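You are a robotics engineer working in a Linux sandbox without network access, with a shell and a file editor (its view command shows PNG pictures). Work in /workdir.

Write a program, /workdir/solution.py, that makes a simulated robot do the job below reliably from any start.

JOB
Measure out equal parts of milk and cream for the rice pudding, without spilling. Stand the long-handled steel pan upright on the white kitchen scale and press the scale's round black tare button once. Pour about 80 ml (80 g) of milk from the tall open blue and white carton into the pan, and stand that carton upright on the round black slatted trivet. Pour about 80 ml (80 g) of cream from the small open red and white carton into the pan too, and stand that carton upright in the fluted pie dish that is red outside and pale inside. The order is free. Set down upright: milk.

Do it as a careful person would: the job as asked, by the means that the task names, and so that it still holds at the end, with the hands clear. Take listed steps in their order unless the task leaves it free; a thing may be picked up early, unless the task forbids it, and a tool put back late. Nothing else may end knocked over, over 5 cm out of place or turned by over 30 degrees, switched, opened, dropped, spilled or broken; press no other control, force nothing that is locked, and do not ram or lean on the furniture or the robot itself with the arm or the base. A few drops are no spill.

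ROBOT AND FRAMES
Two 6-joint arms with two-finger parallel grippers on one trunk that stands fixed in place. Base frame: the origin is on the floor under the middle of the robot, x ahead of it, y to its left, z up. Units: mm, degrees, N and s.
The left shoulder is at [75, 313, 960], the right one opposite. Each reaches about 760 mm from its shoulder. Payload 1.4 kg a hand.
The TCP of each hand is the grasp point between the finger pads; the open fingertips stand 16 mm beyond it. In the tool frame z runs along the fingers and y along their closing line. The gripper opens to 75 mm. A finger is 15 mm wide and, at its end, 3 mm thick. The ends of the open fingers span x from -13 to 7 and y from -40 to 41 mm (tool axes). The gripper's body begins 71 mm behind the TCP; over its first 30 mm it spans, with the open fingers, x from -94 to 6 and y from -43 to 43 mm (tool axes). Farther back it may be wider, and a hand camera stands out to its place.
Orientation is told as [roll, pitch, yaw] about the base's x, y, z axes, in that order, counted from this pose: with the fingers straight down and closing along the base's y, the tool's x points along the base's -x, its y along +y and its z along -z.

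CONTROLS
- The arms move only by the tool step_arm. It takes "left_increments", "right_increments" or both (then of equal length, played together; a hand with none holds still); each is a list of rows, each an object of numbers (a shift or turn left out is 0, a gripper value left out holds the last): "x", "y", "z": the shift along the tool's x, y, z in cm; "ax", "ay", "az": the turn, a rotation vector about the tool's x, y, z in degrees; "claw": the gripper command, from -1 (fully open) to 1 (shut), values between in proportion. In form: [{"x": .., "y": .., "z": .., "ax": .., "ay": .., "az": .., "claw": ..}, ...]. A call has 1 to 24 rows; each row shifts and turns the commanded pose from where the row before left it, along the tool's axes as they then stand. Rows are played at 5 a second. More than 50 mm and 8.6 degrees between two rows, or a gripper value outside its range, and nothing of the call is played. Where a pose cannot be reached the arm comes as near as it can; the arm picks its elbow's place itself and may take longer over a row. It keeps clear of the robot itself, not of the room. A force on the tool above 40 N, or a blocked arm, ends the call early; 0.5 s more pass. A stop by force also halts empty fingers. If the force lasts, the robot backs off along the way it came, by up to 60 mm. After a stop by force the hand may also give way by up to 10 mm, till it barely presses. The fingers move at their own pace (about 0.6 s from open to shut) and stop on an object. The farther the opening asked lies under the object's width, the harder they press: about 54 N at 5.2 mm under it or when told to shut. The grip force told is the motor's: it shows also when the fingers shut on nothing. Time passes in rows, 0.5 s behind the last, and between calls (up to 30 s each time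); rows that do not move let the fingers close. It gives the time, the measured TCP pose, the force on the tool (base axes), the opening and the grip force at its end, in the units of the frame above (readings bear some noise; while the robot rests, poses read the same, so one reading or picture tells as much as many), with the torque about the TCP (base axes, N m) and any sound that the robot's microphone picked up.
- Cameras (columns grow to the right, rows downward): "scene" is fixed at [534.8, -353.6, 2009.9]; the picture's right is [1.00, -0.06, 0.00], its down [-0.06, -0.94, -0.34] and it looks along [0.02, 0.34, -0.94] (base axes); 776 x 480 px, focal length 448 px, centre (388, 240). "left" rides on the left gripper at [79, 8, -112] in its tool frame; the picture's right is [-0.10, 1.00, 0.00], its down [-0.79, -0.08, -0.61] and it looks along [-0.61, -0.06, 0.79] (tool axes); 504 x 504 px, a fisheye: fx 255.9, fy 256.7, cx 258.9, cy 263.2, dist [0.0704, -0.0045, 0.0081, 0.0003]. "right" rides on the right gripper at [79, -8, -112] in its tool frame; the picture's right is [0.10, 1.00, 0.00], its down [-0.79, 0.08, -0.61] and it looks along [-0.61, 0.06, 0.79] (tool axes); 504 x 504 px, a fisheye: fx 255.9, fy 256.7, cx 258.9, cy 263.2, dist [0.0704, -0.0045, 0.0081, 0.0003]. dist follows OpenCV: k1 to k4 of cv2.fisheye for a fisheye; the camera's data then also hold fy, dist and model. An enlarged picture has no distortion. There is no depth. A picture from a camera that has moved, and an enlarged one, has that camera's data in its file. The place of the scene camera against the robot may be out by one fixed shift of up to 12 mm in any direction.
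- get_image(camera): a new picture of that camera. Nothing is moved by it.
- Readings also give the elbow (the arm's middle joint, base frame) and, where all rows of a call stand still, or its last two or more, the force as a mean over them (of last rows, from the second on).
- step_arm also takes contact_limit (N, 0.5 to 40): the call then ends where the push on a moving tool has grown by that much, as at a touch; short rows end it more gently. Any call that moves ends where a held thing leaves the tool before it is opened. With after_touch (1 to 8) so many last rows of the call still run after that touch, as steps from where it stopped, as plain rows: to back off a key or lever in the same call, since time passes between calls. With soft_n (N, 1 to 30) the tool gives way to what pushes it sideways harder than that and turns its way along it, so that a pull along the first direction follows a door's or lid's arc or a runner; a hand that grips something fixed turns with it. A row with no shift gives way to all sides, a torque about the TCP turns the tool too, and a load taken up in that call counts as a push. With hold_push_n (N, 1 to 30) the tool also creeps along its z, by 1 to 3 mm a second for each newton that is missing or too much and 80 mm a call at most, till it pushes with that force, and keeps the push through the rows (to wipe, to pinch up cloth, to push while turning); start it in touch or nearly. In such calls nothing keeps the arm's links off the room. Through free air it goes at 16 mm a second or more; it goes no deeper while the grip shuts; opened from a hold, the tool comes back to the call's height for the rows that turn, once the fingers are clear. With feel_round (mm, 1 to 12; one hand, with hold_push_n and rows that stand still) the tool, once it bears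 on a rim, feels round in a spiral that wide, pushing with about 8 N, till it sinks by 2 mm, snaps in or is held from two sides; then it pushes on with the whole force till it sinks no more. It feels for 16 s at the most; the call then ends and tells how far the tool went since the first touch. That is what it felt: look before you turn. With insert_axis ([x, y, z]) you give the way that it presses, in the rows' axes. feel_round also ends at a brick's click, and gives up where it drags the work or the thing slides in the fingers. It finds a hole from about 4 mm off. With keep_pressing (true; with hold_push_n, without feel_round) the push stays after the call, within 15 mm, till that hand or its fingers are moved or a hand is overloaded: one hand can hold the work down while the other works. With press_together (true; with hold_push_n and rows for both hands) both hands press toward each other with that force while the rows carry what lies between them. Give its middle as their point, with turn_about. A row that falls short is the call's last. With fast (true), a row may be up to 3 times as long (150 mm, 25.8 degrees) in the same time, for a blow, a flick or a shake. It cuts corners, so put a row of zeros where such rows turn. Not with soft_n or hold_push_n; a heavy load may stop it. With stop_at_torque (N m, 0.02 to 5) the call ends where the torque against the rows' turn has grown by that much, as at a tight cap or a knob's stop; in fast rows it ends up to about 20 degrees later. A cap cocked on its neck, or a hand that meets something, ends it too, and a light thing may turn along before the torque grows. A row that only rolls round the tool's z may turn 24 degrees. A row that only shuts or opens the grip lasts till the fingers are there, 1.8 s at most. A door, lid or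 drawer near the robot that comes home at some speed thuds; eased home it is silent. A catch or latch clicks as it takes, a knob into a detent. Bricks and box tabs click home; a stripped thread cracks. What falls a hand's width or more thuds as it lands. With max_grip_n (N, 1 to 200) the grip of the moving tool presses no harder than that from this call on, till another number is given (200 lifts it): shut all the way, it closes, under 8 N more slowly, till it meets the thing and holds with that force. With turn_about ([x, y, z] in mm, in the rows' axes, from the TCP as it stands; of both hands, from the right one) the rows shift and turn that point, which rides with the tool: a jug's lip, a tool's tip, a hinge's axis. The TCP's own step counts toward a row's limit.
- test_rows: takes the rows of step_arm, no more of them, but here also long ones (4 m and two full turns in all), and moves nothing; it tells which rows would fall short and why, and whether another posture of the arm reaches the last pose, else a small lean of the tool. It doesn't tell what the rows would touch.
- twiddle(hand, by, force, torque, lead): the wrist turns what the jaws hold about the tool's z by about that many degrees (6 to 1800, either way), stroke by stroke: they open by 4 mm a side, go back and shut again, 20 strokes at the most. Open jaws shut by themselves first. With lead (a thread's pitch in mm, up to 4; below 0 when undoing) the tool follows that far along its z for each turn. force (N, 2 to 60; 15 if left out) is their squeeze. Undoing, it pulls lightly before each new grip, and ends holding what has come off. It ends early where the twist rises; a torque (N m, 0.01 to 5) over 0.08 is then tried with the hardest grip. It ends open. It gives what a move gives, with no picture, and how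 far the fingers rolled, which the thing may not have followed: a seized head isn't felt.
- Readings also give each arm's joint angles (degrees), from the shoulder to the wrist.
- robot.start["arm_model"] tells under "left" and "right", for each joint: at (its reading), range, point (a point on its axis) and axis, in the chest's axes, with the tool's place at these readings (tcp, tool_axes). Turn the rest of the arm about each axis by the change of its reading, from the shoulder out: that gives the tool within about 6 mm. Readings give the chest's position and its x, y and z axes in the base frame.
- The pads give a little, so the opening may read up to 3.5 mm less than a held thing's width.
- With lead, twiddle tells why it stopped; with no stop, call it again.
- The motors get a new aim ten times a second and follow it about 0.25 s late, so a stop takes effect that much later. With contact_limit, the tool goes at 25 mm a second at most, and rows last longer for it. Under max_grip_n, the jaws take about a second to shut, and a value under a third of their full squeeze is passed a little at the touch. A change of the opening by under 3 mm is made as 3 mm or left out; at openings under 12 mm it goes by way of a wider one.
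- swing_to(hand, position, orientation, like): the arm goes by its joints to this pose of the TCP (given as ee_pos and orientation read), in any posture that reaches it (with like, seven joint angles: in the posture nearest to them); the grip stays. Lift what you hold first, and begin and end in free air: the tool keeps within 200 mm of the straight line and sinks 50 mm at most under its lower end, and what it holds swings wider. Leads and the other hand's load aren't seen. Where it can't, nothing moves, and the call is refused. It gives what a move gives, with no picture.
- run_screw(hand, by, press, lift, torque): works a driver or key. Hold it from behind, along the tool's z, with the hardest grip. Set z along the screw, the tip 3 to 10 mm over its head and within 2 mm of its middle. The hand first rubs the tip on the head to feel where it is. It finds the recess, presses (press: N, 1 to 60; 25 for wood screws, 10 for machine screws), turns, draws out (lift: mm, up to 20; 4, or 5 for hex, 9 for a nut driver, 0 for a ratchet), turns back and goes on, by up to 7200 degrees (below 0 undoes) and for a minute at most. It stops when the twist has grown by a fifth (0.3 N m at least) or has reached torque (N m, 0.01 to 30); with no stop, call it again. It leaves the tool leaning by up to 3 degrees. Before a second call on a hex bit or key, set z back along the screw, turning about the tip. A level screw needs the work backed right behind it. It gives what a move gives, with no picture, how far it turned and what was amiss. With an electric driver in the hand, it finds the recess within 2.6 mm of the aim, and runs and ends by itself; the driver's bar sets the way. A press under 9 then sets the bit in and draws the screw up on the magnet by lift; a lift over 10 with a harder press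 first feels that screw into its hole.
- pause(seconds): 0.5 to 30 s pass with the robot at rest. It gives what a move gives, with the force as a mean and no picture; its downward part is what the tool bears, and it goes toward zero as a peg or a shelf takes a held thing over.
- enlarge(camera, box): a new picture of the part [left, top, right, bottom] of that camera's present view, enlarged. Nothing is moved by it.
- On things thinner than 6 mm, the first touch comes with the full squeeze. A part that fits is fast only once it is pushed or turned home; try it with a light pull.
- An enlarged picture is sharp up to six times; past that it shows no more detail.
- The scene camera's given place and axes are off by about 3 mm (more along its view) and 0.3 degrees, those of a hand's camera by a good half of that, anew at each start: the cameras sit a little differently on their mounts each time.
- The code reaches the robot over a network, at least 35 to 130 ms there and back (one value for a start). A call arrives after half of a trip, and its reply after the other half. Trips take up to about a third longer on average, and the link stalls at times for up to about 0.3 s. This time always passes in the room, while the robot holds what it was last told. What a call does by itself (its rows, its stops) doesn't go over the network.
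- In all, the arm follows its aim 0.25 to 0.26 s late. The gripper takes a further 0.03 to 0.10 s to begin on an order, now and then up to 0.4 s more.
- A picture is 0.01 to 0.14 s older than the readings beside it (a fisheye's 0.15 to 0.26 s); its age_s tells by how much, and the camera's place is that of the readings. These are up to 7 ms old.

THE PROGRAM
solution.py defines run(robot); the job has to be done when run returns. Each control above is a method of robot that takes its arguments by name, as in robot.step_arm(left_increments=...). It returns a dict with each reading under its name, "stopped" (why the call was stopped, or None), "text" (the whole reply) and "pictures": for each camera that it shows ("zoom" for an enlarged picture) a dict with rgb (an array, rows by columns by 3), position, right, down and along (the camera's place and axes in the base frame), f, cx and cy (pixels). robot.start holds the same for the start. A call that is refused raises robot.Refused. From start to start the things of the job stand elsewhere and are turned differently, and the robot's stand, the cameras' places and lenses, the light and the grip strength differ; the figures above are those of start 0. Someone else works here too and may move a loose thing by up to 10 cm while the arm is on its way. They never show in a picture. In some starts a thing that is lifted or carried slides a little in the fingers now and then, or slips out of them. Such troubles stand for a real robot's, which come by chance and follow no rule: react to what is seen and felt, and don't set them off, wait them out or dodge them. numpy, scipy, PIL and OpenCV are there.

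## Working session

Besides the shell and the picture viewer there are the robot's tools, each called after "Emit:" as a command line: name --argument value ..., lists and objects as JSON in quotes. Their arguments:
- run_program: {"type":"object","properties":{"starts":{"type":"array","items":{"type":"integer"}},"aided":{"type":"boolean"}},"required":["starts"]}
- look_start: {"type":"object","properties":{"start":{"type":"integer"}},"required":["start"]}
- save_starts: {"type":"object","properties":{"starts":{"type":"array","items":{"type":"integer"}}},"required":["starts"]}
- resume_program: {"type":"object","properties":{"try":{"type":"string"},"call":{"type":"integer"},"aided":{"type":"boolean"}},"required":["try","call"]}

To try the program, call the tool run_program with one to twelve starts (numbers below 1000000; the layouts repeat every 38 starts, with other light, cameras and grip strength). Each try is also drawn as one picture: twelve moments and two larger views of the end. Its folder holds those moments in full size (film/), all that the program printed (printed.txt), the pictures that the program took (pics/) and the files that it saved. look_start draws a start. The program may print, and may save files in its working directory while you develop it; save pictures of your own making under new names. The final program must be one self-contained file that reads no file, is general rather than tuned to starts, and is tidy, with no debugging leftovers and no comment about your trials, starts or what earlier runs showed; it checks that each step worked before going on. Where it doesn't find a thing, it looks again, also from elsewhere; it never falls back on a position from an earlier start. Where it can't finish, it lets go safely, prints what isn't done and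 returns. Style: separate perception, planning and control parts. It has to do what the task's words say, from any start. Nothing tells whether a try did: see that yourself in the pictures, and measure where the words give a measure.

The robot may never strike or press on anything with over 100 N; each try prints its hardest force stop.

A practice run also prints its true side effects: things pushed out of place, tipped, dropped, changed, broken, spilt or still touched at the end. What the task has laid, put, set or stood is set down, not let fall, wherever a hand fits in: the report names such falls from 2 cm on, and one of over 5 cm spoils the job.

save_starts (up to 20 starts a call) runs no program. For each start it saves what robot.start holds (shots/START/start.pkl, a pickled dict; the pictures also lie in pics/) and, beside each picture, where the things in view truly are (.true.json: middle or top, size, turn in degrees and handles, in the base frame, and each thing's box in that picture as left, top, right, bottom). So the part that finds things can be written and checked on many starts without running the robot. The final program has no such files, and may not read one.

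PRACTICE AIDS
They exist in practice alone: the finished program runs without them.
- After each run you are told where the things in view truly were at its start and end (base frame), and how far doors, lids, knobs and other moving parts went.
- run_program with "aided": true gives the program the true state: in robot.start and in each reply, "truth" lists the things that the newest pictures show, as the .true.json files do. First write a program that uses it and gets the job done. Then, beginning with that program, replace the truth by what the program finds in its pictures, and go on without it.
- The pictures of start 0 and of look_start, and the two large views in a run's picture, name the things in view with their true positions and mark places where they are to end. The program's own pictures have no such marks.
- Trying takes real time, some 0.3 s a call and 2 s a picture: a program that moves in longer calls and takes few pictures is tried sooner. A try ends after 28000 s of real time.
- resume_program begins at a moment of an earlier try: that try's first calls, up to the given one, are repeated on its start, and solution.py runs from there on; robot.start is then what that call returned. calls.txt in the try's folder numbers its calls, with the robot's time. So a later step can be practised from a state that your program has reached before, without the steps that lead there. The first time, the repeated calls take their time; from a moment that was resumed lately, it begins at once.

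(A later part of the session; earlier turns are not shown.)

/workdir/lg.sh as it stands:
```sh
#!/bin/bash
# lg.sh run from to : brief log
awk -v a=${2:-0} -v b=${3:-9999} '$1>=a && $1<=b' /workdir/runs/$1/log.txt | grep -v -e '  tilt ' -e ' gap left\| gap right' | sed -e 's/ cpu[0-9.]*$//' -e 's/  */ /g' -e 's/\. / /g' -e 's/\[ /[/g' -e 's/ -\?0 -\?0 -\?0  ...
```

```bash
cd /workdir; cat src/g_job.py
```

```text
# ---------------------------------------------------------------------------
# The job
# ---------------------------------------------------------------------------

PORTION, SHORTFALL, DRY_TILT = 80.0, 4.0, 48.0
STANDS = {"pan": "scale", "milk": "trivet", "cream": "dish"}
SUPPORTS = {"scale": (PLATFORM, 36.0), "trivet": (TRIVET_TOP * UP, 42.0), "dish": (DISH_FLOOR * UP, 66.0)}
SURVEY = np.array([(0, -18, 76, 80, 0, 0), (28, -18, 76, 80, -10, -25), (30, 5, 50, 79, -25, 15), (0, 10, 36, 78, 0, 0),
                   (-30, 0, 58, 79, 25, -15), (-28, -30, 82, 78, 10, 25), (0, -27, 100, 48, 0, 0)], float)
MAX_SETBACKS, MAX_STEPS, AWKWARD = 20, 60, 35.0


def survey_joints(side, number):
    sign = -1.0 if side == "left" else 1.0
    return SURVEY[number] * (sign, 1, 1, 1, -sign, sign) + (10, 0, 0, 0, 90, 0)


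class Job:
    """Does whichever step is due, and gets over setbacks by looking and planning anew."""

    def __init__(self, robot):
        self.world = World()
        self.body = Body(robot, self.world)
        self.counter, self.random = np.empty((0, 2)), np.random.default_rng(0)
        self.views, self.seen, self.checked, self.faint, self.blind_spots = [], set(), set(), set(), []
        self.tared, self.finished, self.zero, self.poured = False, False, {}, {}

    # Knowing where things are

    def room(self, side, parked=False):
        joints = {side: survey_joints(side, 0) for side in SIDES} if parked else self.body.joints()
        return Room(self.world, side, self.counter, joints, self.body.gaps())

    def stands(self, name):
        """Whether a thing rests on its stand."""
        if name in self.world.holder or not {name, STANDS[name]} <= set(self.world.anchor):
            return False
        middle, radius = SUPPORTS[STANDS[name]]
        offset = (inverse(self.world.pose(STANDS[name])) @ self.world.pose(name))[:3, 3] - middle
        return length(offset[:2]) < radius and abs(offset[2]) < 6.0

    def note_ground(self):
        self.counter = np.vstack([self.counter, footprints(self.world)])
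        self.counter = self.counter[ConvexHull(self.counter).vertices]

    def survey(self):
        """Look over the counter from several sides, to learn the arms' errors and find the things."""
        body, views = self.body, []
        raised = {side: shift(z=max(0.0, 1015.0 - arm.reading[2, 3])) @ arm.reading for side, arm in body.arms.items()}
        body.swing({side: arm_joints(side, raised[side]).clip(JOINT_MIN, JOINT_MAX) for side in SIDES})
        for side in SIDES:
            body.home(side, survey_joints(side, 0))
        for number in (*range(1, len(SURVEY)), 0):
            body.swing({side: survey_joints(side, number) for side in SIDES})
            views += body.views()
        calibrate(self.world, views)
        if not [name for name in MODELS if detect(self.world, name, views, POOR_FIT)]:
            raise Trouble("none of the things is found")
        self.note_ground()

    def place(self, name):
        """Where the foot of a thing is."""
        return self.world.placed(name, self.views[0])[:3, 3]

    def look(self, closely=None):
        """Follow the things in new pictures, and break off the step if two looks agree that one has been moved."""
        world, body, before, earlier, suspects = self.world, self.body, self.world.copy(), self.views, []
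        for _ in range(2):
            if suspects:
                world.adopt(before)
                body.wait(2.0)
            self.views = body.views()
            close_ups = [body.close_up(side, self.place(closely) + 30.0 * UP, 150.0) for side in SIDES if closely]
            self.seen, gone = observe(world, earlier, self.views + [view for view in close_ups if view])
            suspects = [name for name in suspects if name not in self.seen]
            suspects = displaced(before, world) + [name for name in gone if name not in self.faint] + suspects
            if not suspects:
                return
        self.note_ground()
        raise Lost(suspects[0])

    def need(self, name):
        """Make sure that a thing is where it is thought to be."""
        if name not in self.seen | self.checked:
            self.body.wait(1.5)
            self.look(closely=name)
            if name not in self.seen:
                raise Lost(name)

    def find(self, name):
        """Look at a thing from several places with a free hand, and if need be all over the counter."""
        world, views = self.world, []
        self.faint.add(name)
        self.look()
        places = [self.place(name)] if name in world.anchor else []
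        for place in places + [np.array([560.0, y, COUNTER]) for y in (280.0, -280.0, 0.0)]:
            room = min((self.room(side) for side in SIDES if not self.body.load(side)),
                       key=lambda room: abs(room.facing(place)))
            lookouts = Lookouts(room, place + 30.0 * UP, (30.0, 42.0, 55.0), (25.0, 12.0))
            for tool in lookouts.rank(room.neighbour, room.neighbour)[1][:3]:
                self.body.set_gap(room.side, OPENING)
                self.travel(room.side, tool)
                views = views[-4:] + self.views
                if len(views) > 2 and name not in world.holder and detect(world, name, views):
                    self.seen.add(name)
                    break
            if name in self.seen:
                self.checked.add(name)
                if not places or length(self.place(name) - places[0]) > 10.0:
                    self.faint.discard(name)
                return self.note_ground()
        raise Trouble(f"the {name} is not found standing upright")

    def weigh(self, sides=SIDES):
        """What the scale shows to the first hand that can read it, or None."""
        for side in sides:
            view = self.body.close_up(side, carry(self.world.pose("scale"), DISPLAY[None])[0], 42.0)
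            grams = view and read_display(self.world, view)
            if grams is not None:
                return grams
        return None

    def watch(self, side, lookouts):
        """Take a hand to a lookout from which it reads the scale, and give the reading."""
        fresh = [tool for tool in lookouts if all(length(tool[:3, 3] - spot) > 40.0 for spot in self.blind_spots)]
        self.body.set_gap(side, OPENING)
        for tool in fresh or lookouts:
            self.travel(side, tool)
            grams = self.weigh([side])
            if grams is not None:
                return grams
            self.blind_spots.append(tool[:3, 3])
        raise Setback("the scale's display cannot be read")

    # Moving

    def travel(self, side, goal):
        """Take a hand through free room to a pose, looking at each stop."""
        body, load = self.body, self.body.load(side)
        states = route(self.room(side), body.tool(side), goal, body.arms[side].gap, load, self.random)
        for start, end in zip(states, states[1:]):
            pieces = int(span(start, end) / 300.0) + 1
            for state in between(start, end, np.arange(1, pieces + 1) / pieces):
                body.go(side, hand_pose(*state), CARRY_SPEED if load else FREE_SPEED)
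                self.look()
                if load and differ(load[1], self.world.pose(load[0]), 14.0, 12.0):
                    drop = (body.tool(side) @ (load[1] - self.world.pose(load[0])))[2, 3]
                    body.go(side, shift(z=max(drop, 0.0)) @ body.tool(side))
                    raise Setback(f"the {load[0]} has slid in the fingers")

    def park(self, side):
        if abs(self.body.arms[side].aim - survey_joints(side, 0)).max() > 3.0:
            self.travel(side, self.world.tool(side, survey_joints(side, 0)))
        self.body.set_gap(side, OPENING)

    # Steps

    def take(self, name):
        """Grip a thing and lift it."""
        world, body, stand, pour = self.world, self.body, STANDS[name], self.to_pour(name)
        room = self.room("left" if world.pose(name)[1, 3] > 0 else "right", parked=True)
        cost, side, grip = plan_grip(room, name, stand, pour)
        if not cost < AWKWARD:
            cost, side, grip = plan_grip(room, name, None, False)
        if side is None:
            raise Trouble(f"the {name} is out of reach")
        self.park(other(side))
        way = plan_way_out(self.room(side), name, world.pose(name), inverse(grip), STANDOFF)[1]
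        body.set_gap(side, opening(name))
        standoff = drawn_back(world.pose(name) @ grip, way, STANDOFF)
        self.travel(side, standoff)
        try:
            self.grasp(side, name, grip, way)
        except Setback:
            body.set_gap(side, opening(name))
            body.go(side, standoff)
            raise
        off = to_vector(inverse(world.tool(side, body.arms[side].joints)) @ world.pose(name) @ grip)
        self.lift(side, name, to_pose(off * (1, 0, 1, 0, 1, 0)) @ inverse(grip))

    def grasp(self, side, name, grip, way):
        """Bring the open fingers round a thing, see that they have not pushed it, and shut them.

        The hand only goes forward, because a joint that turns back first takes up its play.
        """
        world, body = self.world, self.body
        self.need(name)
        for beyond in (20.0, 5.0, -8.0, -length(way)):
            pose = world.pose(name)
            body.go(side, drawn_back(pose @ grip, way, beyond))
            self.look()
            body.arms[side].accept()
            if name in CARTONS:
                self.need(name)
        if differ(pose, world.pose(name), 9.0, 10.0):
            raise Lost(name)
        body.set_gap(side, 0.0)
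        if not body.grips_squarely(side, name):
            raise Lost(name)

    def lift(self, side, name, held):
        """Lift a gripped thing, and put it back if it slips in the fingers."""
        world, body, arm = self.world, self.body, self.body.arms[side]
        pose, start, gap = world.pose(name), body.tool(side), arm.gap
        world.put(name, held, side)
        self.views = body.views()
        arm.point = carry(held, MASS_CENTRES[name])[0]
        body.bear(side, WEIGHTS[name] - 0.0098 * self.poured.get(name, 0.0))
        body.go(side, shift(z=LIFT) @ start)
        body.trim(side, 3, weighing=True)
        self.look()
        slide = to_vector(inverse(held) @ world.pose(name))
        borne = arm.force > 0.5 * WEIGHTS[name] if name == "pan" else name in self.seen
        if not (borne and abs(arm.gap - gap) < 2.0 and length(slide[:3]) < 18.0):
            body.go(side, shift(z=min(max(-slide[2], 0.0), LIFT)) @ start, 0.5 * NEAR_SPEED)
            body.bear(side, 0.0)
            self.release(name, pose)
            raise Lost(name)

    def release(self, name, pose):
        """Let go of a held thing that rests at a pose, follow a carton that settles to one side, and draw back."""
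        world, body, side, held = self.world, self.body, self.world.holder[name], self.world.pose(name)
        arm, holding, earlier, aim = body.arms[side], world.copy(), body.lenses[side], body.tool(side)
        arm.force = 0.0
        body.follow(side, shift(z=[(world.tool(side, arm.joints) - aim)[2, 3]] * 2) @ aim)
        world.put(name, pose)
        body.set_gap(side, opening(name))
        if name in CARTONS and follow_print(holding, name, earlier, body.views()[SIDES.index(side)]):
            aside = np.clip((holding.pose(name) @ inverse(held))[1, 3], -4.0, 4.0)
            body.go(side, body.tool(side) @ shift(y=aside))
        way = plan_way_out(self.room(side), name, body.tool(side) @ held, held, 20.0)[1]
        body.go(side, drawn_back(body.tool(side), way, 20.0))

    def leave(self, name, stand, place):
        """Set a held thing down and let go; place gives its pose by the latest pictures.

        A carton comes down a little backward, so that the joints have taken up their play when the hand draws back.
        """
        world, body, side = self.world, self.body, self.world.holder[name]

        def tool(height):
            resting = place() @ inverse(world.pose(name))
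            ahead = 0.4 * (min(height, 16.0) - 6.0) if name in CARTONS else 0.0
            return shift(*ahead * resting[:2, 2], height) @ resting

        self.travel(side, tool(HOVER[stand]))
        if stand in MODELS:
            self.need(stand)
        body.go(side, tool(20.0))
        body.trim(side, weighing=True)
        self.look()
        body.go(side, tool(16.0))
        body.go(side, tool(-4.0), 0.5 * NEAR_SPEED)
        body.bear(side, -0.3, 5)
        pose = world.tool(side, body.arms[side].joints) @ world.pose(name)
        gap = pose[2, 3] - place()[2, 3]
        if abs(gap) > 12.0:
            world.put(name, world.pose(name) @ shift(z=-gap), side)
            body.bear(side, WEIGHTS[name])
            body.go(side, tool(HOVER[stand]))
            raise Setback(f"the {name} does not come to rest on the {stand} where it should")
        self.release(name, upright(pose, place()[2, 3]))
        self.look()
        self.park(side)
        self.need(name)

    def tare(self):
        """Press the tare button, and see that the display goes to zero."""
        world, body = self.world, self.body
        plans = {side: plan_press(self.room(side, parked=True)) for side in SIDES}
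        side = min(SIDES, key=lambda side: plans[side][0] + (side == "left"))
        cost, press = plans[side]
        if np.isinf(cost):
            raise Trouble("the tare button is out of reach")

        def tool(height):
            return over_button(world.pose("scale"), press, height)

        self.park(other(side))
        body.set_gap(side, 0.0)
        self.travel(side, tool(80.0))
        if self.weigh([side, other(side)]) != 0:
            self.need("scale")
            for height in (35.0, 14.0):
                body.go(side, tool(height))
                body.trim(side)
                self.look()
            self.need("scale")
            body.arms[side].point = FINGERTIP
            body.go(side, tool(8.0))
            body.go(side, tool(-3.0), 0.5 * NEAR_SPEED)
            body.bear(side, -3.5, 4)
            body.bear(side, 0.0, 3)
            body.go(side, tool(14.0))
            body.go(side, tool(80.0))
            body.wait(3.0)
            self.look()
        for _ in range(3):
            grams = self.weigh([side, other(side)])
            if grams is None:
                room = self.room(side)
                grams = self.watch(side, room.display_lookouts.rank(room.neighbour, room.neighbour)[1])
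            if abs(grams) <= 1:
                self.tared = True
                return
            body.wait(2.0)
        raise Setback("the scale has not gone to zero")

    def pour(self, name, way, limit, lookouts):
        """Pour a portion from a held carton while the other hand watches the display."""
        world, body, side = self.world, self.body, self.world.holder[name]
        grams = self.watch(other(side), lookouts)
        zero, tilt = self.zero.setdefault(name, grams), 0.0

        def tool(tilts):
            return pouring(name, world.pose("pan"), way, tilts) @ inverse(world.pose(name))

        def tip(goal, speed=None):
            nonlocal tilt
            parts = eased(min(int(np.pi / 2 * abs(goal - tilt) / speed / ROW_TIME) + 2, ROWS_PER_CALL)) if speed else [1.0]
            tilts, tilt = between(tilt, goal, parts), goal
            body.follow(side, tool(tilts))

        def read(last):
            for _ in range(2):
                grams = self.weigh([other(side)])
                if grams is not None and -14.0 <= grams - zero - last <= 45.0:
                    body.arms[side].force -= 0.0098 * (grams - zero - last)
                    return grams - zero
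            self.blind_spots.append(body.tool(other(side))[:3, 3])
            raise Setback("the scale's display cannot be read")

        self.travel(side, tool(np.array(0.0)))
        self.need("pan")
        try:
            tip(DRY_TILT, 22.0)
            body.trim(side, weighing=True)
            self.look()
            body.go(side, tool(np.array(DRY_TILT)))
            grams = read(grams - zero)
            while grams < PORTION - SHORTFALL and tilt < limit:
                doser, waited = Doser(MODELS[name], PORTION, grams, body.time), 0
                while not doser.enough() and waited < 8:
                    tip(min(tilt + doser.step(tilt), limit))
                    doser.note(read(doser.grams), body.time)
                    waited += tilt >= limit and doser.rate < 0.5
                if waited < 8:
                    tip(tilt - min(doser.degrees(tilt, 6.0), 7.0), 6.0)
                body.wait(1.0)
                grams = read(doser.grams)
            self.poured[name] = grams
        finally:
            for goal, speed in ((max(tilt - 25.0, DRY_TILT), 10.0), (DRY_TILT, 20.0), (0.0, 22.0)):
                with contextlib.suppress(Setback):
                    if name in world.holder:
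                        tip(min(tilt, goal), speed)
        body.trim(side, weighing=True)
        self.look()

    def to_pour(self, name):
        return name in CARTONS and name not in self.poured

    def use(self, name):
        """Do what is due with a held thing, or else set it aside to take it better."""
        world, stand, held = self.world, STANDS[name], self.world.pose(name)
        room = self.room(world.holder[name])
        if self.to_pour(name) and self.stands("pan"):
            cost, *plan = plan_pour(room, name, held)
            if cost < AWKWARD and inverse(held)[2, 3] < MODELS[name].height - 10.0:
                return self.pour(name, *plan)
        else:
            if stand not in world.anchor:
                raise Lost(stand)
            cost, pose = plan_stand(self.room(room.side, parked=True), name, held, stand)
            if cost < AWKWARD:
                if plan_stand(room, name, held, stand)[0] > cost + 1.0 or stand == "scale":
                    self.park(other(room.side))
                return self.leave(name, stand, lambda: world.pose(stand) @ pose)
        self.park(other(room.side))
        cost, spot = plan_spot(self.room(room.side, parked=True), name, held, stand, self.to_pour(name))
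        if np.isinf(cost):
            raise Trouble(f"there is no way to go on with the {name}")
        return self.leave(name, "counter", lambda: spot)

    def step(self):
        """Do the step that is due."""
        if not len(self.counter):
            return self.survey()
        for name in self.world.holder:
            return self.use(name)
        for name, stand in STANDS.items():
            for thing in {name, stand} - set(self.world.anchor):
                raise Lost(thing)
            if self.to_pour(name) or not self.stands(name):
                return self.take(name)
            if not self.tared:
                return self.tare()
        for side in SIDES:
            self.park(side)
        self.look()
        self.finished = all(map(self.stands, STANDS))

    def work(self):
        setbacks, lost = 0, None
        for _ in range(MAX_STEPS):
            try:
                if lost:
                    self.find(lost)
                else:
                    self.step()
                    self.checked.clear()
                lost = None
            except Setback as setback:
                lost, setbacks = setback.args[0] if isinstance(setback, Lost) else lost, setbacks + 1
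                if setbacks > MAX_SETBACKS:
                    raise
            if self.finished:
                return
        raise Trouble("it takes too many steps")

    def let_go(self):
        """Stand whatever is held where it is safe, and draw the hands back."""
        for name, side in list(self.world.holder.items()):
            for _ in range(3):
                with contextlib.suppress(Trouble):
                    if name in self.world.holder:
                        spot = plan_spot(self.room(side), name, self.world.pose(name))[1]
                        if spot is not None:
                            self.leave(name, "counter", lambda: spot)
        for side in SIDES:
            with contextlib.suppress(Trouble):
                if len(self.counter) and not self.body.load(side):
                    self.park(side)

    def undone(self):
        """What is not done, in words."""
        missing = [f"the {name} is not on the {STANDS[name]}" for name in STANDS if not self.stands(name)]
        missing += [] if self.tared else ["the scale is not tared"]
        return missing + [f"{self.poured.get(name, 0):.0f} g of {name} are measured out, not {PORTION:.0f} g"
                          for name in CARTONS if abs(self.poured.get(name, 0) - PORTION) > 10.0]


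def run(robot):
    job = Job(robot)
    try:
        job.work()
    except (Trouble, robot.Refused) as trouble:
        print(f"Stopped: {'cannot see the ' if isinstance(trouble, Lost) else ''}{trouble}.")
        job.let_go()
    missing = job.undone()
    print("Not done: " + "; ".join(missing) + "." if missing else
          "Done: {milk:.0f} g of milk and {cream:.0f} g of cream are in the pan.".format(**job.poured))
```

```bash
cd /workdir; W=220 ./lg.sh 040_start333 135 245
```

```text
138 195.5 look dis 97:107 mil 153:115 cre 59:114 sca 162:100 pan 159:98 tri 91:102 Dtri[2.4 1 0]
142 201.7 look dis 64:108 mil 154:108 cre 59:119 sca 106:98 pan 133:89 tri 71:81 
143 203.9 go left [3.3 -0.4 0.5 -0 0.5 0.1] gap75
150 209.6 look dis 64:107 mil 149:108 cre 59:119 sca 108:97 pan 132:90 tri 66:77/93/89/97 dis 64:106 mil 149:105 cre 59:123 sca 108:97 pan 132:85 tri 69:78/88/83/76 rel[-4.1 1.3 81.5 0.1 -0.6 -0.1]
151 212.3 go left [-1.5 -0.8 -1.3 0.3 -0.1 0.1] gap75
154 213.3 look dis 64:105 mil 134:106 cre 59:120 sca 106:97 pan 130:87 tri 63:88 rel[1.4 1 68.2 -0.3 0 -0.2]
155 215.5 go left [1.3 1.3 -0.6 0.1 0.1 0.1] gap75
158 216.6 look dis 64:105 mil 129:104 cre 59:118 sca 106:98 pan 129:84 tri 59:85 Dtri[-2.5 1.3 -0 0 -0 -0.3] rel[-1.2 -1.1 54.7 -0 -0.1 -0 ]
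159 219.7 go left [-2.2 -0.6 0.8 0.1 -0.6 -0.3] gap75
162 220.8 look dis 64:104 mil 75:106 cre 59:120 sca 99:97 pan 127:79/88/79 tri 46:92 Dpan[0.5 -0.9 -0.1 0 0.1 -4 ] Dtri[-2.4 1.9 0 0 -0 -0.2] rel[1.7 0.6 0.1 -0.1 0.5 0.3]
163 223.9 !!! Lost milk
165 229.4 go left [-0.5 -0.5 -0.4 -0.3 0.1 0.2] gap75
165 229.4 FIND milk
168 230.5 look dis 64:109 mil 153:87 cre 59:120 sca 105:95 pan 127:83 tri 70:88 
168 230.5 route left (507 124 1027|-3 6 0) (561 201 1049|-60 42 0)
173 239.5 look dis 74:102 mil 131:101 cre 99:93 sca 124:86 pan 113:100 tri 72:92 Dmil[3.5 -0.2 -0 -0 0 1.8] Dpan[3.3 -1.8 0.1 0 -0 -0.2] Dtri[0.9 -4.1 0.1 -0 0 0.1] Dl[1.7 0.6 -1.1]
173 239.5 route left (563 202 1048|-60 42 0) (531 174 1049|-36 42 -0)
177 244.1 look dis 93:109 mil 143:100 cre 91:103 sca 150:99 pan 142:98 tri 85:117 Dmil[0.7 0.2 0 0 -0 -3 ] Dpan[-1 1.8 -0.1 0 0 -0.2] Dl[-0.5 1.7 0.2]
177 244.1 found mil 275:100/53/98/100
177 244.1 TAKE milk
177 244.1 grip 7.9 left (-4 0 115|0 6 0)
177 244.1 PARK right
177 244.1 route left (530 176 1050|-35 42 0) (511 132 1026|-9 6 0)
181 255.6 look dis 64:108 mil 154:96 cre 59:115 sca 110:98 pan 140:82 tri 72:92 
182 257.8 go left [1.8 -0.5 0.5 -0.2 0.7 0.4] gap75
185 259.0 look dis 64:107 mil 150:86 cre 60:115 sca 109:90 pan 132:88 tri 67:100 rel[-2.2 2.9 83.2 -0.6 -0.6 -0.5]
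186 261.0 go left [-1.9 -0.3 0.1 0.2 -0.2 -0.5] gap75
189 262.1 look dis 64:108 mil 135:99 cre 60:113 sca 106:94 pan 127:94 tri 59:97 rel[2 0.7 67.3 -1 0.1 0.3]
190 264.4 go left [1.3 1.1 -0.1 -0.2 0 0.1] gap75
193 265.4 look dis 64:108 mil 129:101 cre 60:116 sca 105:96 pan 127:90 tri 54:100 rel[-0.3 -1.6 53 -0.3 0 -0.2]
194 268.6 go left [-1.7 -1.1 -0.6 0.3 -0.2 -0.1] gap75
197 269.7 look dis 64:107 mil 75:109 cre 60:113 sca 100:96 pan 127:83 tri 49:91 Dtri[-1.6 1.4 -0 0 -0 -0.3] rel[0.9 1.3 -0.6 -0.6 0 -0.1]
198 272.2 !!! Lost milk
200 278.0 go left [-0 0.3 -1.1 -0.4 -0.2 0.2] gap75
200 278.0 FIND milk
203 279.0 look dis 64:109 mil 154:98 cre 60:115 sca 110:97 pan 136:83 tri 71:79/98/95 Dtri[-0.5 -3 -0.1 -0.1 -0.4 -0 ]
203 279.0 route left (511 132 1027|-8 6 0) (563 224 1043|-26 31 0) (610 240 1048|-35 42 0)
207 285.7 look dis 75:106 mil 143:95 cre 60:119 sca 111:96 pan 142:96 tri 90:100 Dmil[-0.3 -1.3 0 0 -0 -2 ]
211 291.0 look dis 83:105 mil 130:114 cre 60:118 sca 116:99 pan 118:97 tri 87:86 
211 291.0 route left (610 241 1048|-35 42 0) (562 215 1067|-41 38 -0) (536 173 1048|-36 42 -0)
215 295.2 look dis 91:107 mil 143:108 cre 90:108 sca 135:99 pan 131:102 tri 81:98 
219 298.4 look dis 92:108 mil 143:112 cre 91:104 sca 150:98 pan 142:94 tri 83:111 Dmil[1.5 2.1 -0 0 0 -3 ]
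219 298.4 found mil 274:99/52/102/102
219 298.4 TAKE milk
219 298.4 grip 8.0 left (-4 0 115|0 6 0)
219 298.4 PARK right
219 298.4 route left (536 173 1048|-36 42 -0) (511 135 1025|-10 6 -0)
223 308.8 look dis 64:108 mil 153:95 cre 60:117 sca 112:96 pan 140:88 tri 72:99 
224 311.0 go left [4 0.8 -0.7 -0.2 0.6 0.1] gap75
227 312.1 look dis 64:106 mil 153:90 cre 60:120 sca 110:91 pan 135:82 tri 68:101 Dmil[2.1 1.2 -0 -0 -0 0.6] rel[-5.6 1.1 84.8 -0.5 -0.7 -0.2]
228 314.4 go left [-1.4 -0 0.3 -0.1 -0.1 -0.1] gap75
231 315.4 look dis 64:107 mil 138:94 cre 60:119 sca 107:88 pan 129:90 tri 62:90 rel[1.8 0.2 66.7 -1.5 0.1 -0.1]
232 317.3 go left [0.1 -1.6 -0.8 0.3 -0.1 -0.2] gap75
235 318.3 look dis 64:107 mil 130:99 cre 60:117 sca 105:100 pan 128:88 tri 54:95 rel[-0 -0.4 53.7 -1.2 -0 0 ]
236 321.4 go left [-3 -0.7 0.7 0.1 -0.6 0.1] gap75
239 322.5 look dis 64:107 mil 75:108 cre 60:121 sca 102:97 pan 128:91 tri 47:87 Dmil[-1.9 1.3 0 0 0 0.1] Dtri[-1.7 1.3 -0] Dl[-0.7 -1.4 -0.6] rel[2.5 3.4 -2.1 -0.3 0.4 -0.1]
240 325.0 !!! Lost milk
242 330.6 go left [-1.7 0.7 -0.5 -0.2 -0.1 0.1] gap75
242 330.6 FIND milk
245 331.6 look dis 64:106 mil 154:108 cre 60:119 sca 110:96 pan 140:83 tri 69:84 Dmil[1.2 -0.7 -0 0 0 2.4]
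245 331.6 route left (512 135 1026|-10 6 -0) (563 225 1065|-27 32 0) (611 240 1048|-35 42 0)
```

```bash
cd /workdir; cat src/f_control.py; cat devsol.py
```

```text
# ---------------------------------------------------------------------------
# Control
# ---------------------------------------------------------------------------

FRICTION = np.array([0.2, 0.7, 0.55, 0.35, 0.25, 0.3])
FINGERS_DOWN = turn("y", 180.0)
ROW_TIME, ROWS_PER_CALL = 0.2, 24
FREE_SPEED, CARRY_SPEED, NEAR_SPEED = 190.0, 130.0, 55.0


def eased(count):
    return (1.0 - np.cos(np.pi * np.arange(1, count + 1) / count)) / 2


class Arm:
    """Turns joint aims into rows, making up for the joints' friction and give.

    force is the weight that the tool is to bear, acting at point in its frame.
    """

    def __init__(self, side, reply):
        self.side, self.claw, self.force, self.point = side, -1.0, 0.0, np.zeros(3)
        self.read(reply)
        self.restart(self.joints)

    def read(self, reply):
        roll, pitch, yaw = reply[self.side + "_orientation"]
        attitude = turn("z", yaw) @ turn("y", pitch) @ turn("x", roll) @ FINGERS_DOWN
        self.reading = shift(*reply[self.side + "_ee_pos"]) @ attitude
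        self.joints = np.delete(reply[self.side + "_joint angles"], 2)
        self.gap = reply[self.side + "_finger_gap"]

    def restart(self, aim):
        """Go on from joint angles at which the arm is at rest."""
        self.aim, self.bias, self.sense = aim, np.zeros(6), np.zeros(6)
        self.command = arm_frames(self.side, aim - self.force * give(self.side, aim, self.point))[-1]

    def rows(self, aim):
        """The rows that lead to the next aim."""
        self.sense = np.where(abs(aim - self.aim) > 0.03, np.sign(aim - self.aim), self.sense)
        self.aim, rows = aim, []
        lead = self.bias + self.sense * FRICTION - self.force * give(self.side, aim, self.point)
        goal = arm_frames(self.side, aim + lead)[-1]
        step = to_vector(inverse(self.command) @ goal)
        for left in range(int(max(length(step[:3]) / 47.0, length(step[3:]) / 8.3)) + 1, 0, -1):
            step = to_vector(inverse(self.command) @ goal) / left
            self.command = self.command @ to_pose(step)
            values = (*step[:3] / 10.0, *step[3:], self.claw)
            rows.append(dict(zip(("x", "y", "z", "ax", "ay", "az", "claw"), map(float, values))))
        return rows

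    def accept(self):
        """Take the angles at which the joints have come to rest as their aim, and leave the command as it is."""
        self.bias, self.aim = self.bias + self.aim - self.joints, self.joints

    def correct(self, weighing=False):
        """Take up what the joints are off their aim; tells whether there was anything to take up."""
        error = self.aim - self.joints
        off = abs(error) > 0.16
        self.sense = np.where(off, np.sign(error), self.sense)
        if weighing:
            sag = give(self.side, self.aim, self.point)
            extra = np.clip(-0.8 * (sag / FRICTION) @ (error / FRICTION) / np.sum((sag / FRICTION) ** 2), -1.5, 1.5)
            self.force, error = self.force + extra, error + extra * sag
        self.bias = np.clip(self.bias + 0.85 * off * error, -4.0, 4.0)
        return off.any()


class Body:
    """Moves the arms to true poses, takes the pictures and notices when a load is lost."""

    def __init__(self, robot, world):
        self.robot, self.world, self.time = robot, world, robot.start["time"]
        self.arms = {side: Arm(side, robot.start) for side in SIDES}
        self.lenses = {side: self._view(side, robot.start, side) for side in SIDES}

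    def joints(self):
        return {side: arm.joints for side, arm in self.arms.items()}

    def gaps(self):
        return {side: arm.gap for side, arm in self.arms.items()}

    def tool(self, side):
        """The true pose that a tool is aimed at."""
        return self.world.tool(side, self.arms[side].aim)

    def load(self, side):
        return next(((name, self.world.pose(name)) for name, holder in self.world.holder.items() if holder == side), None)

    def grips_squarely(self, side, name):
        return MODELS[name].gaps[0] < self.arms[side].gap < MODELS[name].gaps[1]

    def _read(self, reply):
        self.time = reply["time"]
        for arm in self.arms.values():
            arm.read(reply)

    def _send(self, rows):
        count = max(map(len, rows.values()))
        for first in range(0, count, ROWS_PER_CALL):
            reply = self.robot.step_arm(**{side + "_increments": (part + [{}] * count)[first:count][:ROWS_PER_CALL]
                                           for side, part in rows.items()})
            self._read(reply)
            stopped = reply["stopped"] or ("out of reach" in reply["text"] and "it is out of reach")
            self._check_loads()
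            if stopped:
                for side in rows:
                    self._settle(side)
                raise Setback(f"a move was stopped: {stopped}")

    def _settle(self, side):
        """Hold an arm where it has got to."""
        with contextlib.suppress(self.robot.Refused):
            self.home(side, self.arms[side].joints)

    def _check_loads(self):
        for name, side in list(self.world.holder.items()):
            if self.arms[side].gap < MODELS[name].width / 2:
                pose = self.world.tool(side, self.arms[side].joints) @ self.world.pose(name)
                self.world.put(name, upright(pose, COUNTER))
                self.arms[side].force = 0.0
                self._settle(side)
                raise Lost(name)

    def play(self, side, aims):
        self._send({side: [row for aim in aims for row in self.arms[side].rows(aim)]})

    def home(self, side, joints):
        """Move an arm to joint angles by an absolute command, from which the rows then count exactly."""
        self.arms[side].restart(joints)
        tool = self.arms[side].command
        attitude = Rotation.from_matrix((tool @ FINGERS_DOWN)[:3, :3]).as_euler("xyz", degrees=True)
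        self._read(self.robot.swing_to(hand=side, position=tool[:3, 3].tolist(), orientation=attitude.tolist(),
                                       like=np.insert(joints, 2, 0.0).tolist()))

    def swing(self, goals):
        """Move both arms by their joints."""
        count = int(max(abs(goals[side] - self.arms[side].aim).max() for side in SIDES) / 3.4) + 3
        self._send({side: [row for aim in between(arm.aim, goals[side], eased(count)) for row in arm.rows(aim)]
                    for side, arm in self.arms.items()})

    def follow(self, side, tools):
        """Take a tool through true poses, one for each row."""
        aims = self.world.joints(side, tools)
        reached = ((aims > JOINT_MIN - 4.0) & (aims < JOINT_MAX + 3.0)).all(1)
        if not reached[-1]:
            raise Setback(f"a pose is out of the {side} arm's reach")
        self.play(side, aims[reached])

    def go(self, side, tool, speed=NEAR_SPEED):
        """Move a tool straight to a true pose, gently from rest to rest."""
        start, goal = hand_state(self.tool(side)), hand_state(tool)
        joint_way = np.nan_to_num(abs(self.world.joints(side, tool) - self.arms[side].aim)).max()
        count = int(np.pi / 2 * max(span(start, goal) / speed / ROW_TIME, joint_way / 5.5)) + 2
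        pieces = -(-count // ROWS_PER_CALL)
        for piece in range(pieces):
            self.follow(side, hand_pose(*between(start, goal, (piece + eased(count // pieces)) / pieces).T))

    def trim(self, side, rounds=2, weighing=False):
        """Bring the joints onto their aim."""
        arm = self.arms[side]
        for _ in range(rounds):
            if arm.correct(weighing):
                self.play(side, [arm.aim] * 2)

    def bear(self, side, force, rows=4):
        """Change the weight that a tool bears bit by bit; below zero it presses down."""
        arm, steps = self.arms[side], []
        for arm.force in np.linspace(arm.force, force, rows + 1)[1:]:
            steps += arm.rows(arm.aim)
        self._send({side: steps})

    def set_gap(self, side, gap):
        arm = self.arms[side]
        claw = 1.0 - 2.0 * gap / OPENING
        if claw != arm.claw:
            arm.claw = claw
            self.play(side, [arm.aim] * 5)

    def wait(self, seconds):
        self._read(self.robot.pause(seconds=seconds))
        self._check_loads()

    def _view(self, side, reply, picture):
        return View(side, reply["pictures"][picture], self.joints(), self.gaps())

    def views(self):
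        """A picture from each hand, taken once the arms are still."""
        for _ in range(5):
            before = self.joints()
            self.wait(0.5)
            if all(abs(joints - before[side]).max() < 0.25 for side, joints in self.joints().items()):
                break
        self.lenses = {side: self._view(side, self.robot.get_image(camera=side), side) for side in SIDES}
        return list(self.lenses.values())

    def close_up(self, side, point, radius):
        """An enlarged picture of a ball around a point, or None if it lies outside the camera's view."""
        lens = self.lenses[side]
        inside = carry(inverse(self.world.tool(side, self.arms[side].joints) @ lens.mount), point[None])
        if inside[0, 2] < 0.6 * length(inside[0]):
            return None
        half = np.clip(1.2 * radius * lens.focus[0] / length(inside[0]), 42.0, 110.0)
        box = (lens.pixels(inside)[0] + [[-half], [half]]).clip(0, len(lens.rgb)).ravel()
        return self._view(side, self.robot.enlarge(camera=side, box=[int(edge) for edge in box]), "zoom")


class Doser:
    """Tells from the weight poured so far how to tilt a carton next."""

    UNSETTLED = 0.14  # grams that only show once the liquid has come to rest, for each mm of the carton's width

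    def __init__(self, model, portion, grams, time):
        self.model, self.goal, self.grams, self.time = model, portion - self.UNSETTLED * model.width, grams, time
        self.first, self.rate, self.flowing = grams, 0.0, False

    def note(self, grams, time):
        self.rate += 0.7 * (max(grams - self.grams, 0.0) / (time - self.time) - self.rate)
        self.grams, self.time = grams, time
        self.flowing |= abs(grams - self.first) >= 2.0

    def enough(self):
        return self.flowing and self.grams + 0.9 * self.rate >= self.goal

    def surface(self, tilt):
        """The length of the liquid's surface when it is level with the lip."""
        depth = self.model.width if tilt < 90.0 else self.model.width / 2 - self.model.lip[0]
        return min(self.model.height, depth / max(abs(np.cos(np.radians(tilt))), 1e-3))

    def degrees(self, tilt, head):
        """The change of tilt that raises the liquid at the lip by so many mm."""
        return np.degrees(2.0 * head / self.surface(tilt))

    def step(self, tilt):
        if not self.flowing:
            return min(self.degrees(tilt, 2.5 if self.goal - self.grams > 35.0 else 0.8), 3.5)
        wanted = np.clip((self.goal - self.grams) / 3.5, 2.0, 6.0)
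        sinking = 1000.0 * wanted / (self.model.width * self.surface(tilt))
        return np.clip(self.degrees(tilt, 0.8 * sinking + 0.2 * (wanted - self.rate)), -3.0, 2.0)
import sys; sys.path.insert(0,'/workdir/dev')
import wrap
def run(robot): wrap.run(robot)
```

```bash
cd /workdir; ls runs/040_start333 | head -20; sed -n 160,166p runs/040_start333/calls.txt | cut -c1-300; cat dev/wrap.py | head -120; cat src/b_models.py
```

```text
calls.txt
film
film.png
log.txt
looks
pics
printed.txt
solution.py
160 220.8 s pause
161 220.8 s get_image
162 220.9 s get_image
163 223.9 s step_arm
164 225.7 s step_arm
165 229.4 s step_arm
166 230.5 s pause
"""dev wrapper: logs to log.txt, pickles looks and job snapshots"""
import sys,os,time,pickle,traceback,copy
sys.path.insert(0,'/workdir')
import numpy as np,cv2
import importlib
sol=importlib.import_module(os.environ.get('SOL','sol'))
from sol import *
from off import truth_pose,TN
np.set_printoptions(precision=1,suppress=True,linewidth=220)
S=type('S',(),dict(n=0,t=0,truth=[],f=None,job=None,k=0,fits=[],grasp=None))()
def log(*a):
    print('%3d %5.1f'%(S.n,S.t),*a,file=S.f,flush=True)
class Rob:
    def __init__(s,r): s.r=r;s.start=r.start;s.Refused=r.Refused
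    def __getattr__(s,k):
        f=getattr(s.r,k)
        def g(**kw):
            rep=f(**kw);S.n+=1;S.t=rep.get('time',S.t)
            if rep.get('truth') and k=='get_image': S.truth=rep['truth']+S.truth[:40]
            if rep.get('stopped'): log('STOPPED',rep['stopped'],rep['text'][:400])
            t=rep.get('text','')
            for l in t.split('\n'):
                if 'sound' in l.lower() or 'heard' in l.lower(): log('SOUND',l[:200])
            if k=='step_arm' and not rep.get('stopped') and any(x in t for x in('out of reach','short','slid','slip','left the')): log('TEXT',t[:300].replace('\n',' / '))
            S.last=rep
            return rep
        return g
def pack(v):
    d=dict(v.__dict__);d['_maps']={};d['rgb']=cv2.imencode('.png',v.rgb.astype('uint8'),[cv2.IMWRITE_PNG_COMPRESSION,1])[1];return d
def unpack(d):
    v=sol.View.__new__(sol.View);v.__dict__.update(d);v.rgb=cv2.imdecode(d['rgb'],1);return v
def wstate(w): return dict(mean=w.mean.copy(),covariance=w.covariance.copy(),anchor=dict(w.anchor),holder=dict(w.holder))
def unworld(d):
    w=sol.World();w.__dict__.update(copy.deepcopy(d));return w
def hook(obj,name,before=None,after=None):
    f=getattr(obj,name)
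    def g(*a,**k):
        if before: before(*a,**k)
        r=f(*a,**k)
        if after: after(r,*a,**k)
        return r
    setattr(obj,name,g)
def ps(P): return '[%.0f %.0f %.0f|%.0f l%.1f]'%(*P[:3,3],heading(P[:3,0]),lean(P))
def hs(P): return '(%.0f %.0f %.0f|%.0f %.0f %.0f)'%tuple(hand_state(P))
def install():
    cv2.setNumThreads(1)
    os.makedirs('looks',exist_ok=True)
    J,B=sol.Job,sol.Body
    def views_after(r,b):
        S.views=r;S.vn=S.n
        pickle.dump(dict(w=wstate(b.world),v=[pack(v) for v in r],truth=S.truth,t=S.t),open('looks/%03d.pkl'%S.n,'wb'))
    hook(B,'views',after=views_after)
    def cu(r,b,*a):
        if r is not None: pickle.dump(dict(w=wstate(b.world),v=[pack(r)],t=S.t),open('looks/%03dz.pkl'%S.n,'wb'))
    hook(B,'close_up',after=cu)
    hook(sol,'align',after=lambda r,w,n,v,*a:S.fits.append((n,r[1],r[2])))
    def printed(r,w,n,*a): S.fits.append(('PRINT',0,float(r)))
    hook(sol,'follow_print',after=printed)
    def pb(w,n,*a): S.h0=w.pose(n)
    def pa(r,w,n,*a):
        if w is not S.job.world: log('  settle',n,r,to_vector(w.pose(n)@inverse(S.h0)))
    hook(sol,'follow_print',before=pb,after=pa)
    def fits():
        o='';last=None
        for n,c,s in S.fits:
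            o+=(' %s %d:'%(n[:3],c) if n!=last else '/')+'%.0f'%(100*s);last=n
        S.fits=[];return o
    look=J.look
    def look2(j,*a,**k):
        w=j.world;S.fits=[];w0=w.copy();t0=time.process_time()
        try: return look(j,*a,**k)
        finally:
            o=''
            for n in w.anchor:
                if n not in w0.anchor: continue
                d=to_vector(inverse(w0.pose(n))@w.pose(n))
                if length(d[:3])>2 or length(d[3:] if MODELS[n].symmetry else d[3:5])>1.5: o+=' D%s%s'%(n[:3],d)
            for h in SIDES:
                q=j.body.arms[h].joints;d=w.tool(h,q)[:3,3]-w0.tool(h,q)[:3,3]
                if length(d)>1.5: o+=' D%s%s'%(h[0],d)
            for n,h in w.holder.items():
                P=w.tool(h,j.body.arms[h].joints)@w.pose(n);T=truth_pose(n,S.truth);t=[t for t in S.truth if t['name']==TN[n]]
                o+=' held'+ps(P)+' F%.1f gap%.1f'%(j.body.arms[h].force,j.body.arms[h].gap)+(' true tilt %s'%t[0].get('tilt') if t else '')
            if S.grasp:
                h,n,g=S.grasp;o+=' rel%s'%to_vector(inverse(w.tool(h,j.body.arms[h].joints))@w.pose(n)@g)
            log('  look',fits(),o,'cpu%.1f'%(time.process_time()-t0))
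    J.look=look2
    def snap(j):
        d={k:v for k,v in j.__dict__.items() if k not in('world','body','views')};d['views']=[pack(v) for v in j.views]
        pickle.dump(dict(job=d,w=wstate(j.world),arms=j.body.arms,lenses={h:pack(v) for h,v in j.body.lenses.items()}),open('looks/%03ds.pkl'%S.n,'wb'))
    hook(J,'step',before=snap)
    def surveyed(r,j):
        w=j.world;log('survey',fits())
        for h in SIDES: log(' ',h,w.part(h)[:9])
        log(' ',*[n+ps(w.pose(n))+(ps(truth_pose(n,S.truth)) if truth_pose(n,S.truth) is not None else '') for n in w.anchor])
    hook(J,'survey',after=surveyed)
    import fcntl,ctypes,gc
    def lock(*a): S.lock=open('/tmp/survey%d.lock'%(os.getpid()%2),'w');fcntl.flock(S.lock,fcntl.LOCK_EX)
    def unlock(*a): gc.collect();ctypes.CDLL('libc.so.6').malloc_trim(0);S.lock.close()
    hook(sol,'calibrate',before=lock);hook(J,'survey',after=unlock)
    for n in('take','tare','find','park','let_go'): hook(J,n,before=lambda j,*a,n=n,**k:log(n.upper(),*[x for x in a if isinstance(x,str)]))
    hook(J,'grasp',before=lambda j,h,n,g,w:setattr(S,'grasp',(h,n,g)),after=lambda *a:setattr(S,'grasp',None))
    hook(J,'need',before=lambda j,n:n in j.seen|j.checked or log('  NEED',n))
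    hook(J,'find',after=lambda r,j,*a:log('  found',fits()))
    hook(J,'leave',before=lambda j,n,s,p:log('LEAVE',n,s,ps(p())))
    hook(J,'pour',before=lambda j,n,w,l,*a:log('POUR',n,w,l))
    hook(J,'weigh',after=lambda r,j,*a:log('  weigh',r))
    hook(sol,'route',after=lambda r,room,*a:log('  route',room.side,*['(%.0f %.0f %.0f|%.0f %.0f %.0f)'%tuple(x) for x in r]))
    hook(sol,'plan_grip',after=lambda r,*a:log('  grip %.1f'%r[0],r[1],hs(r[2]) if r[1] else ''))
    for n in('plan_pour','plan_stand','plan_spot'): pass
    hook(B,'set_gap',after=lambda r,b,h,g,*a,**k:log('  gap',h,g,b.arms[h].gap) if g==0 else None)
    def trimmed(r,b,h,*a,**k):
        A=b.arms[h];log('  trim',h,'off',b.world.tool(h,A.joints)[:3,3]-b.tool(h)[:3,3],'bias',A.bias,'F%.1f'%A.force)
    hook(B,'trim',after=trimmed)
    def borne(r,b,h,*a,**k):
        A=b.arms[h];log('  bear',h,'off',b.world.tool(h,A.joints)[:3,3]-b.tool(h)[:3,3],'F%.1f'%A.force)
    hook(B,'bear',after=borne)
    def gone(r,b,h,t,speed=sol.NEAR_SPEED):
        if speed<=sol.NEAR_SPEED: log('  go',h,to_vector(inverse(b.tool(h))@b.world.tool(h,b.arms[h].joints)),'gap%.0f'%b.arms[h].gap)
    hook(B,'go',after=gone)

# ---------------------------------------------------------------------------
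# Models of the things: each has its origin in the middle of its foot
# ---------------------------------------------------------------------------

EDGE_STEP = 6.0


def line(start, end, face=UP, next_face=-UP):
    """Edge points as rows of place, tangent and the normals of the two faces."""
    start, end = np.array(start, float), np.array(end, float)
    count = max(2, int(length(end - start) / EDGE_STEP))
    places = start + np.outer((np.arange(count) + 0.5) / count, end - start)
    rest = np.r_[(end - start) / length(end - start), face, next_face]
    return np.c_[places, np.tile(rest, (count, 1))]


def arc(centre, radius, start=0.0, end=360.0, wall=0):
    """A level arc; with wall = 1 or -1 the top or the foot of an outer wall."""
    count = max(3, int(np.radians(end - start) * max(radius, 15.0) / EDGE_STEP))
    angle = np.radians(start + (end - start) * (np.arange(count) + 0.5) / count)
    out = np.c_[np.cos(angle), np.sin(angle), 0 * angle]
    up = np.tile(UP, (count, 1))
    return np.c_[centre + radius * out, np.cross(up, out), up * (wall or 1), out if wall else -up]


def rectangle(centre, depth, width, corner=0.0, wall=0):
    """A level rectangle, with wall as for an arc."""
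    parts, half = [], np.array([depth, width, 0.0]) / 2
    for quarter in range(4):
        out, along = turn("z", 90.0 * quarter)[:3, :2].T
        middle, run = centre + out * half, along * (abs(along) @ half - corner)
        parts.append(line(middle - run, middle + run, UP * (wall or 1), out if wall else -UP))
        if corner:
            parts.append(arc(middle + run - out * corner, corner, 90.0 * quarter, 90.0 * quarter + 90.0, wall))
    return np.vstack(parts)


def rod(start, end, across, depth, sides):
    """The long edges of a round rod, of which two make its outline from any side."""
    start, end = np.array(start, float), np.array(end, float)
    first = np.array([0.0, 1.0, 0.0])
    second = np.cross(end - start, first) / length(end - start)
    angle = np.arange(2 * sides + 1)[:, None] * np.pi / sides
    places = across * np.cos(angle) * first + depth * np.sin(angle) * second
    normals = depth * np.cos(angle) * first + across * np.sin(angle) * second
    return np.vstack([line(start + places[k], end + places[k], normals[k - 1], normals[k + 1])
                      for k in range(1, 2 * sides, 2)])


def lathe(profile):
    """The level edges of a turned body whose profile is given as radii and heights, from its foot up."""
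    profile, parts = np.array(profile, float), []
    runs = np.diff(profile, axis=0)
    for (radius, z), faces in zip(profile[1:], zip(runs, runs[1:])):
        part = arc(z * UP, radius, wall=1)
        parts.append(np.hstack([part[:, :6], *[rise * part[:, 9:] - run * UP for run, rise in faces]]))
    return np.vstack(parts)


def ring(radius, z, count):
    angle = np.linspace(0.0, 2 * np.pi, count, endpoint=False)
    return np.c_[radius * np.cos(angle), radius * np.sin(angle), np.full(count, z)]


def walls(middle, half, rounding):
    """Points on the upright walls of a box with rounded upright edges."""
    half = np.array(half)
    points = np.transpose(table(*[np.linspace(-size, size, int(size / 20.0) + 2) for size in half]))
    points = points[(abs(points[:, :2]) == half[:2]).any(1)]
    core = points[:, :2].clip(rounding - half[:2], half[:2] - rounding)
    out = points[:, :2] - core
    return np.c_[core + out * rounding / (length(out)[:, None] + 1e-9), points[:, 2]] + middle


class Model:
    """What a thing looks like and the room it takes up.

    edges: its outline; solids: boxes with rounded upright edges as (middle, half
    size, rounding); symmetry: the turn after which its outline is the same, 0 for
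    a round thing; crispness: the share of its outline that pictures usually show;
    rims: the part of it that is the same however the thing is turned; patches:
    (colour, points, share of them that show it); mark: (colour, points) that tell
    how it is turned; face: a patch on its surface that bears out a faint outline;
    width: its thickness where it is gripped; gaps: the openings of a square grip.
    """

    width, gaps = 7.4, (3.9, 11.5)

    def __init__(self, edges, solids, symmetry, crispness, rims=None, patches=(), mark=None, face=None):
        self.edges, self.solids, self.symmetry, self.crispness = np.vstack(edges), solids, symmetry, crispness
        self.rims, self.patches, self.mark, self.face = rims, patches, mark, face
        self.skin = np.vstack([walls(*solid) for solid in solids])

    def distance(self, pose, points):
        """Distance from points to the thing at a pose, below zero inside it."""
        inside, nearest = carry(inverse(pose), points.reshape(-1, 3)), np.inf
        for middle, half, rounding in self.solids:
            x, y, z = (abs(inside - middle) - half + (rounding, rounding, 0.0)).T
            flat = np.hypot(x.clip(0), y.clip(0)) + np.maximum(x, y).clip(max=0) - rounding
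            nearest = np.minimum(nearest, np.hypot(flat.clip(0), z.clip(0)) + np.maximum(flat, z).clip(max=0))
        return nearest.reshape(points.shape[:-1])


class Carton(Model):
    """An open carton with a short spout in the middle of its flat top."""

    def __init__(self, width, height, colour):
        self.width, self.height, self.gaps = width, height, (width - 3.5, width + 1.8)
        self.lip = np.array([10.0, 0.0, height + 13.0])
        edges = [rectangle(0 * UP, width, width, wall=-1), rectangle(height * UP, width, width, wall=1)]
        for quarter in range(4):
            a, b = turn("z", 90.0 * quarter)[:3, :2].T
            edges.append(line((a + b) * width / 2, (a + b) * width / 2 + height * UP, a, b))
        core = np.vstack([ring(0.3 * width, z, 4) for z in np.linspace(0.1, 0.9, 5) * height])
        solids = [(UP * height / 2, (width / 2 + 1, width / 2 + 1, height / 2), 0.0),
                  (UP * (height + 6.5), (12.0, 12.0, 6.5), 12.0)]
        super().__init__(edges, solids, 90.0, 0.76, patches=[(colour + " or pale", core, 1.0), (colour, core, 0.15)])


PAN_RIM, PAN_HEIGHT = 70.0, 72.0
SCALE_TOP, PLATFORM = 18.0, np.array([18.0, 0.0, 18.0])
DISPLAY, BUTTON = np.array([-86.0, 0.0, 18.0]), np.array([-86.0, -55.0, 21.0])
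TRIVET_TOP, DISH_FLOOR = 18.0, 7.0
SLATS = np.vstack([ring(radius, TRIVET_TOP, int(radius / 4)) for radius in (25.0, 52.0, 76.0)])
HANDLE = between(np.array([125.0, 0.0, 66.0]), np.array([200.0, 0.0, 84.0]), np.linspace(0.0, 1.0, 10))
CARTONS = ("milk", "cream")
WEIGHTS = {"pan": 3.8, "milk": 2.0, "cream": 1.8}
MASS_CENTRES = {"pan": np.array([[18.0, 0.0, 38.0]]), "milk": 80.0 * UP[None], "cream": 50.0 * UP[None]}

MODELS = {
    "dish": Model(
        [arc(42.5 * UP, 128.0)], [(22.5 * UP, (130.0, 130.0, 22.5), 130.0)], 0.0, 0.88,
        rims=arc(42.5 * UP, 128.0),
        patches=[("pale", np.vstack([ring(105.0, 43.0, 12), ring(50.0, 43.0, 6)]), 1.0),
                 ("red", ring(110.0, 15.0, 16), 0.1)]),
    "milk": Carton(66.8, 220.5, "blue"),
    "cream": Carton(53.3, 120.5, "red"),
    "scale": Model(
        [rectangle(16.5 * UP, 218.0, 170.0, 17.0, wall=1), rectangle(12.0 * UP, 220.0, 170.0, 17.0, wall=-1),
         rectangle(DISPLAY, 22.0, 60.0), arc(BUTTON - 2.5 * UP, 8.5)],
        [(9.0 * UP, (110.0, 85.0, 9.0), 17.0)], 180.0, 0.9, mark=("spot", ring(4.0, 0.0, 6) + BUTTON),
        patches=[("pale", np.vstack([ring(75.0, SCALE_TOP, 12), ring(35.0, SCALE_TOP, 6)]), 1.0)]),
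    "pan": Model(
        [arc(PAN_HEIGHT * UP, PAN_RIM, -60.0, 240.0), rod((105.0, 0.0, 59.0), (205.0, 0.0, 82.0), 14.0, 11.0, 8),
         rod((78.0, 0.0, 54.0), (103.0, 0.0, 58.5), 11.5, 8.5, 8), rod(5.0 * UP, 60.0 * UP, 65.7, 65.7, 24),
         lathe([(0.0, 0.0), (61.0, 0.0), (64.3, 1.5), (65.7, 5.0), (65.7, 60.0)])],
        [(38.0 * UP, (71.0, 71.0, 38.0), 71.0), ((105.0, 0.0, 60.0), (40.0, 14.0, 18.0), 5.0),
         ((180.0, 0.0, 79.0), (40.0, 17.0, 20.0), 10.0)], 360.0, 0.66,
        rims=arc(PAN_HEIGHT * UP, PAN_RIM), mark=("pale", ring(5.0, 57.0, 6) + (88.0, 0.0, 0.0)),
        face=("neutral", HANDLE, 0.8)),
    "trivet": Model(
        [arc(17.0 * UP, 89.5, wall=1), arc(10.0 * UP, 89.5, wall=-1)],
        [(9.0 * UP, (90.0, 90.0, 9.0), 90.0)], 0.0, 0.7,
        rims=arc(17.0 * UP, 89.5), patches=[("grey", SLATS, 0.9), ("striped", SLATS, 0.6)], face=("grey", SLATS, 0.9)),
}
```

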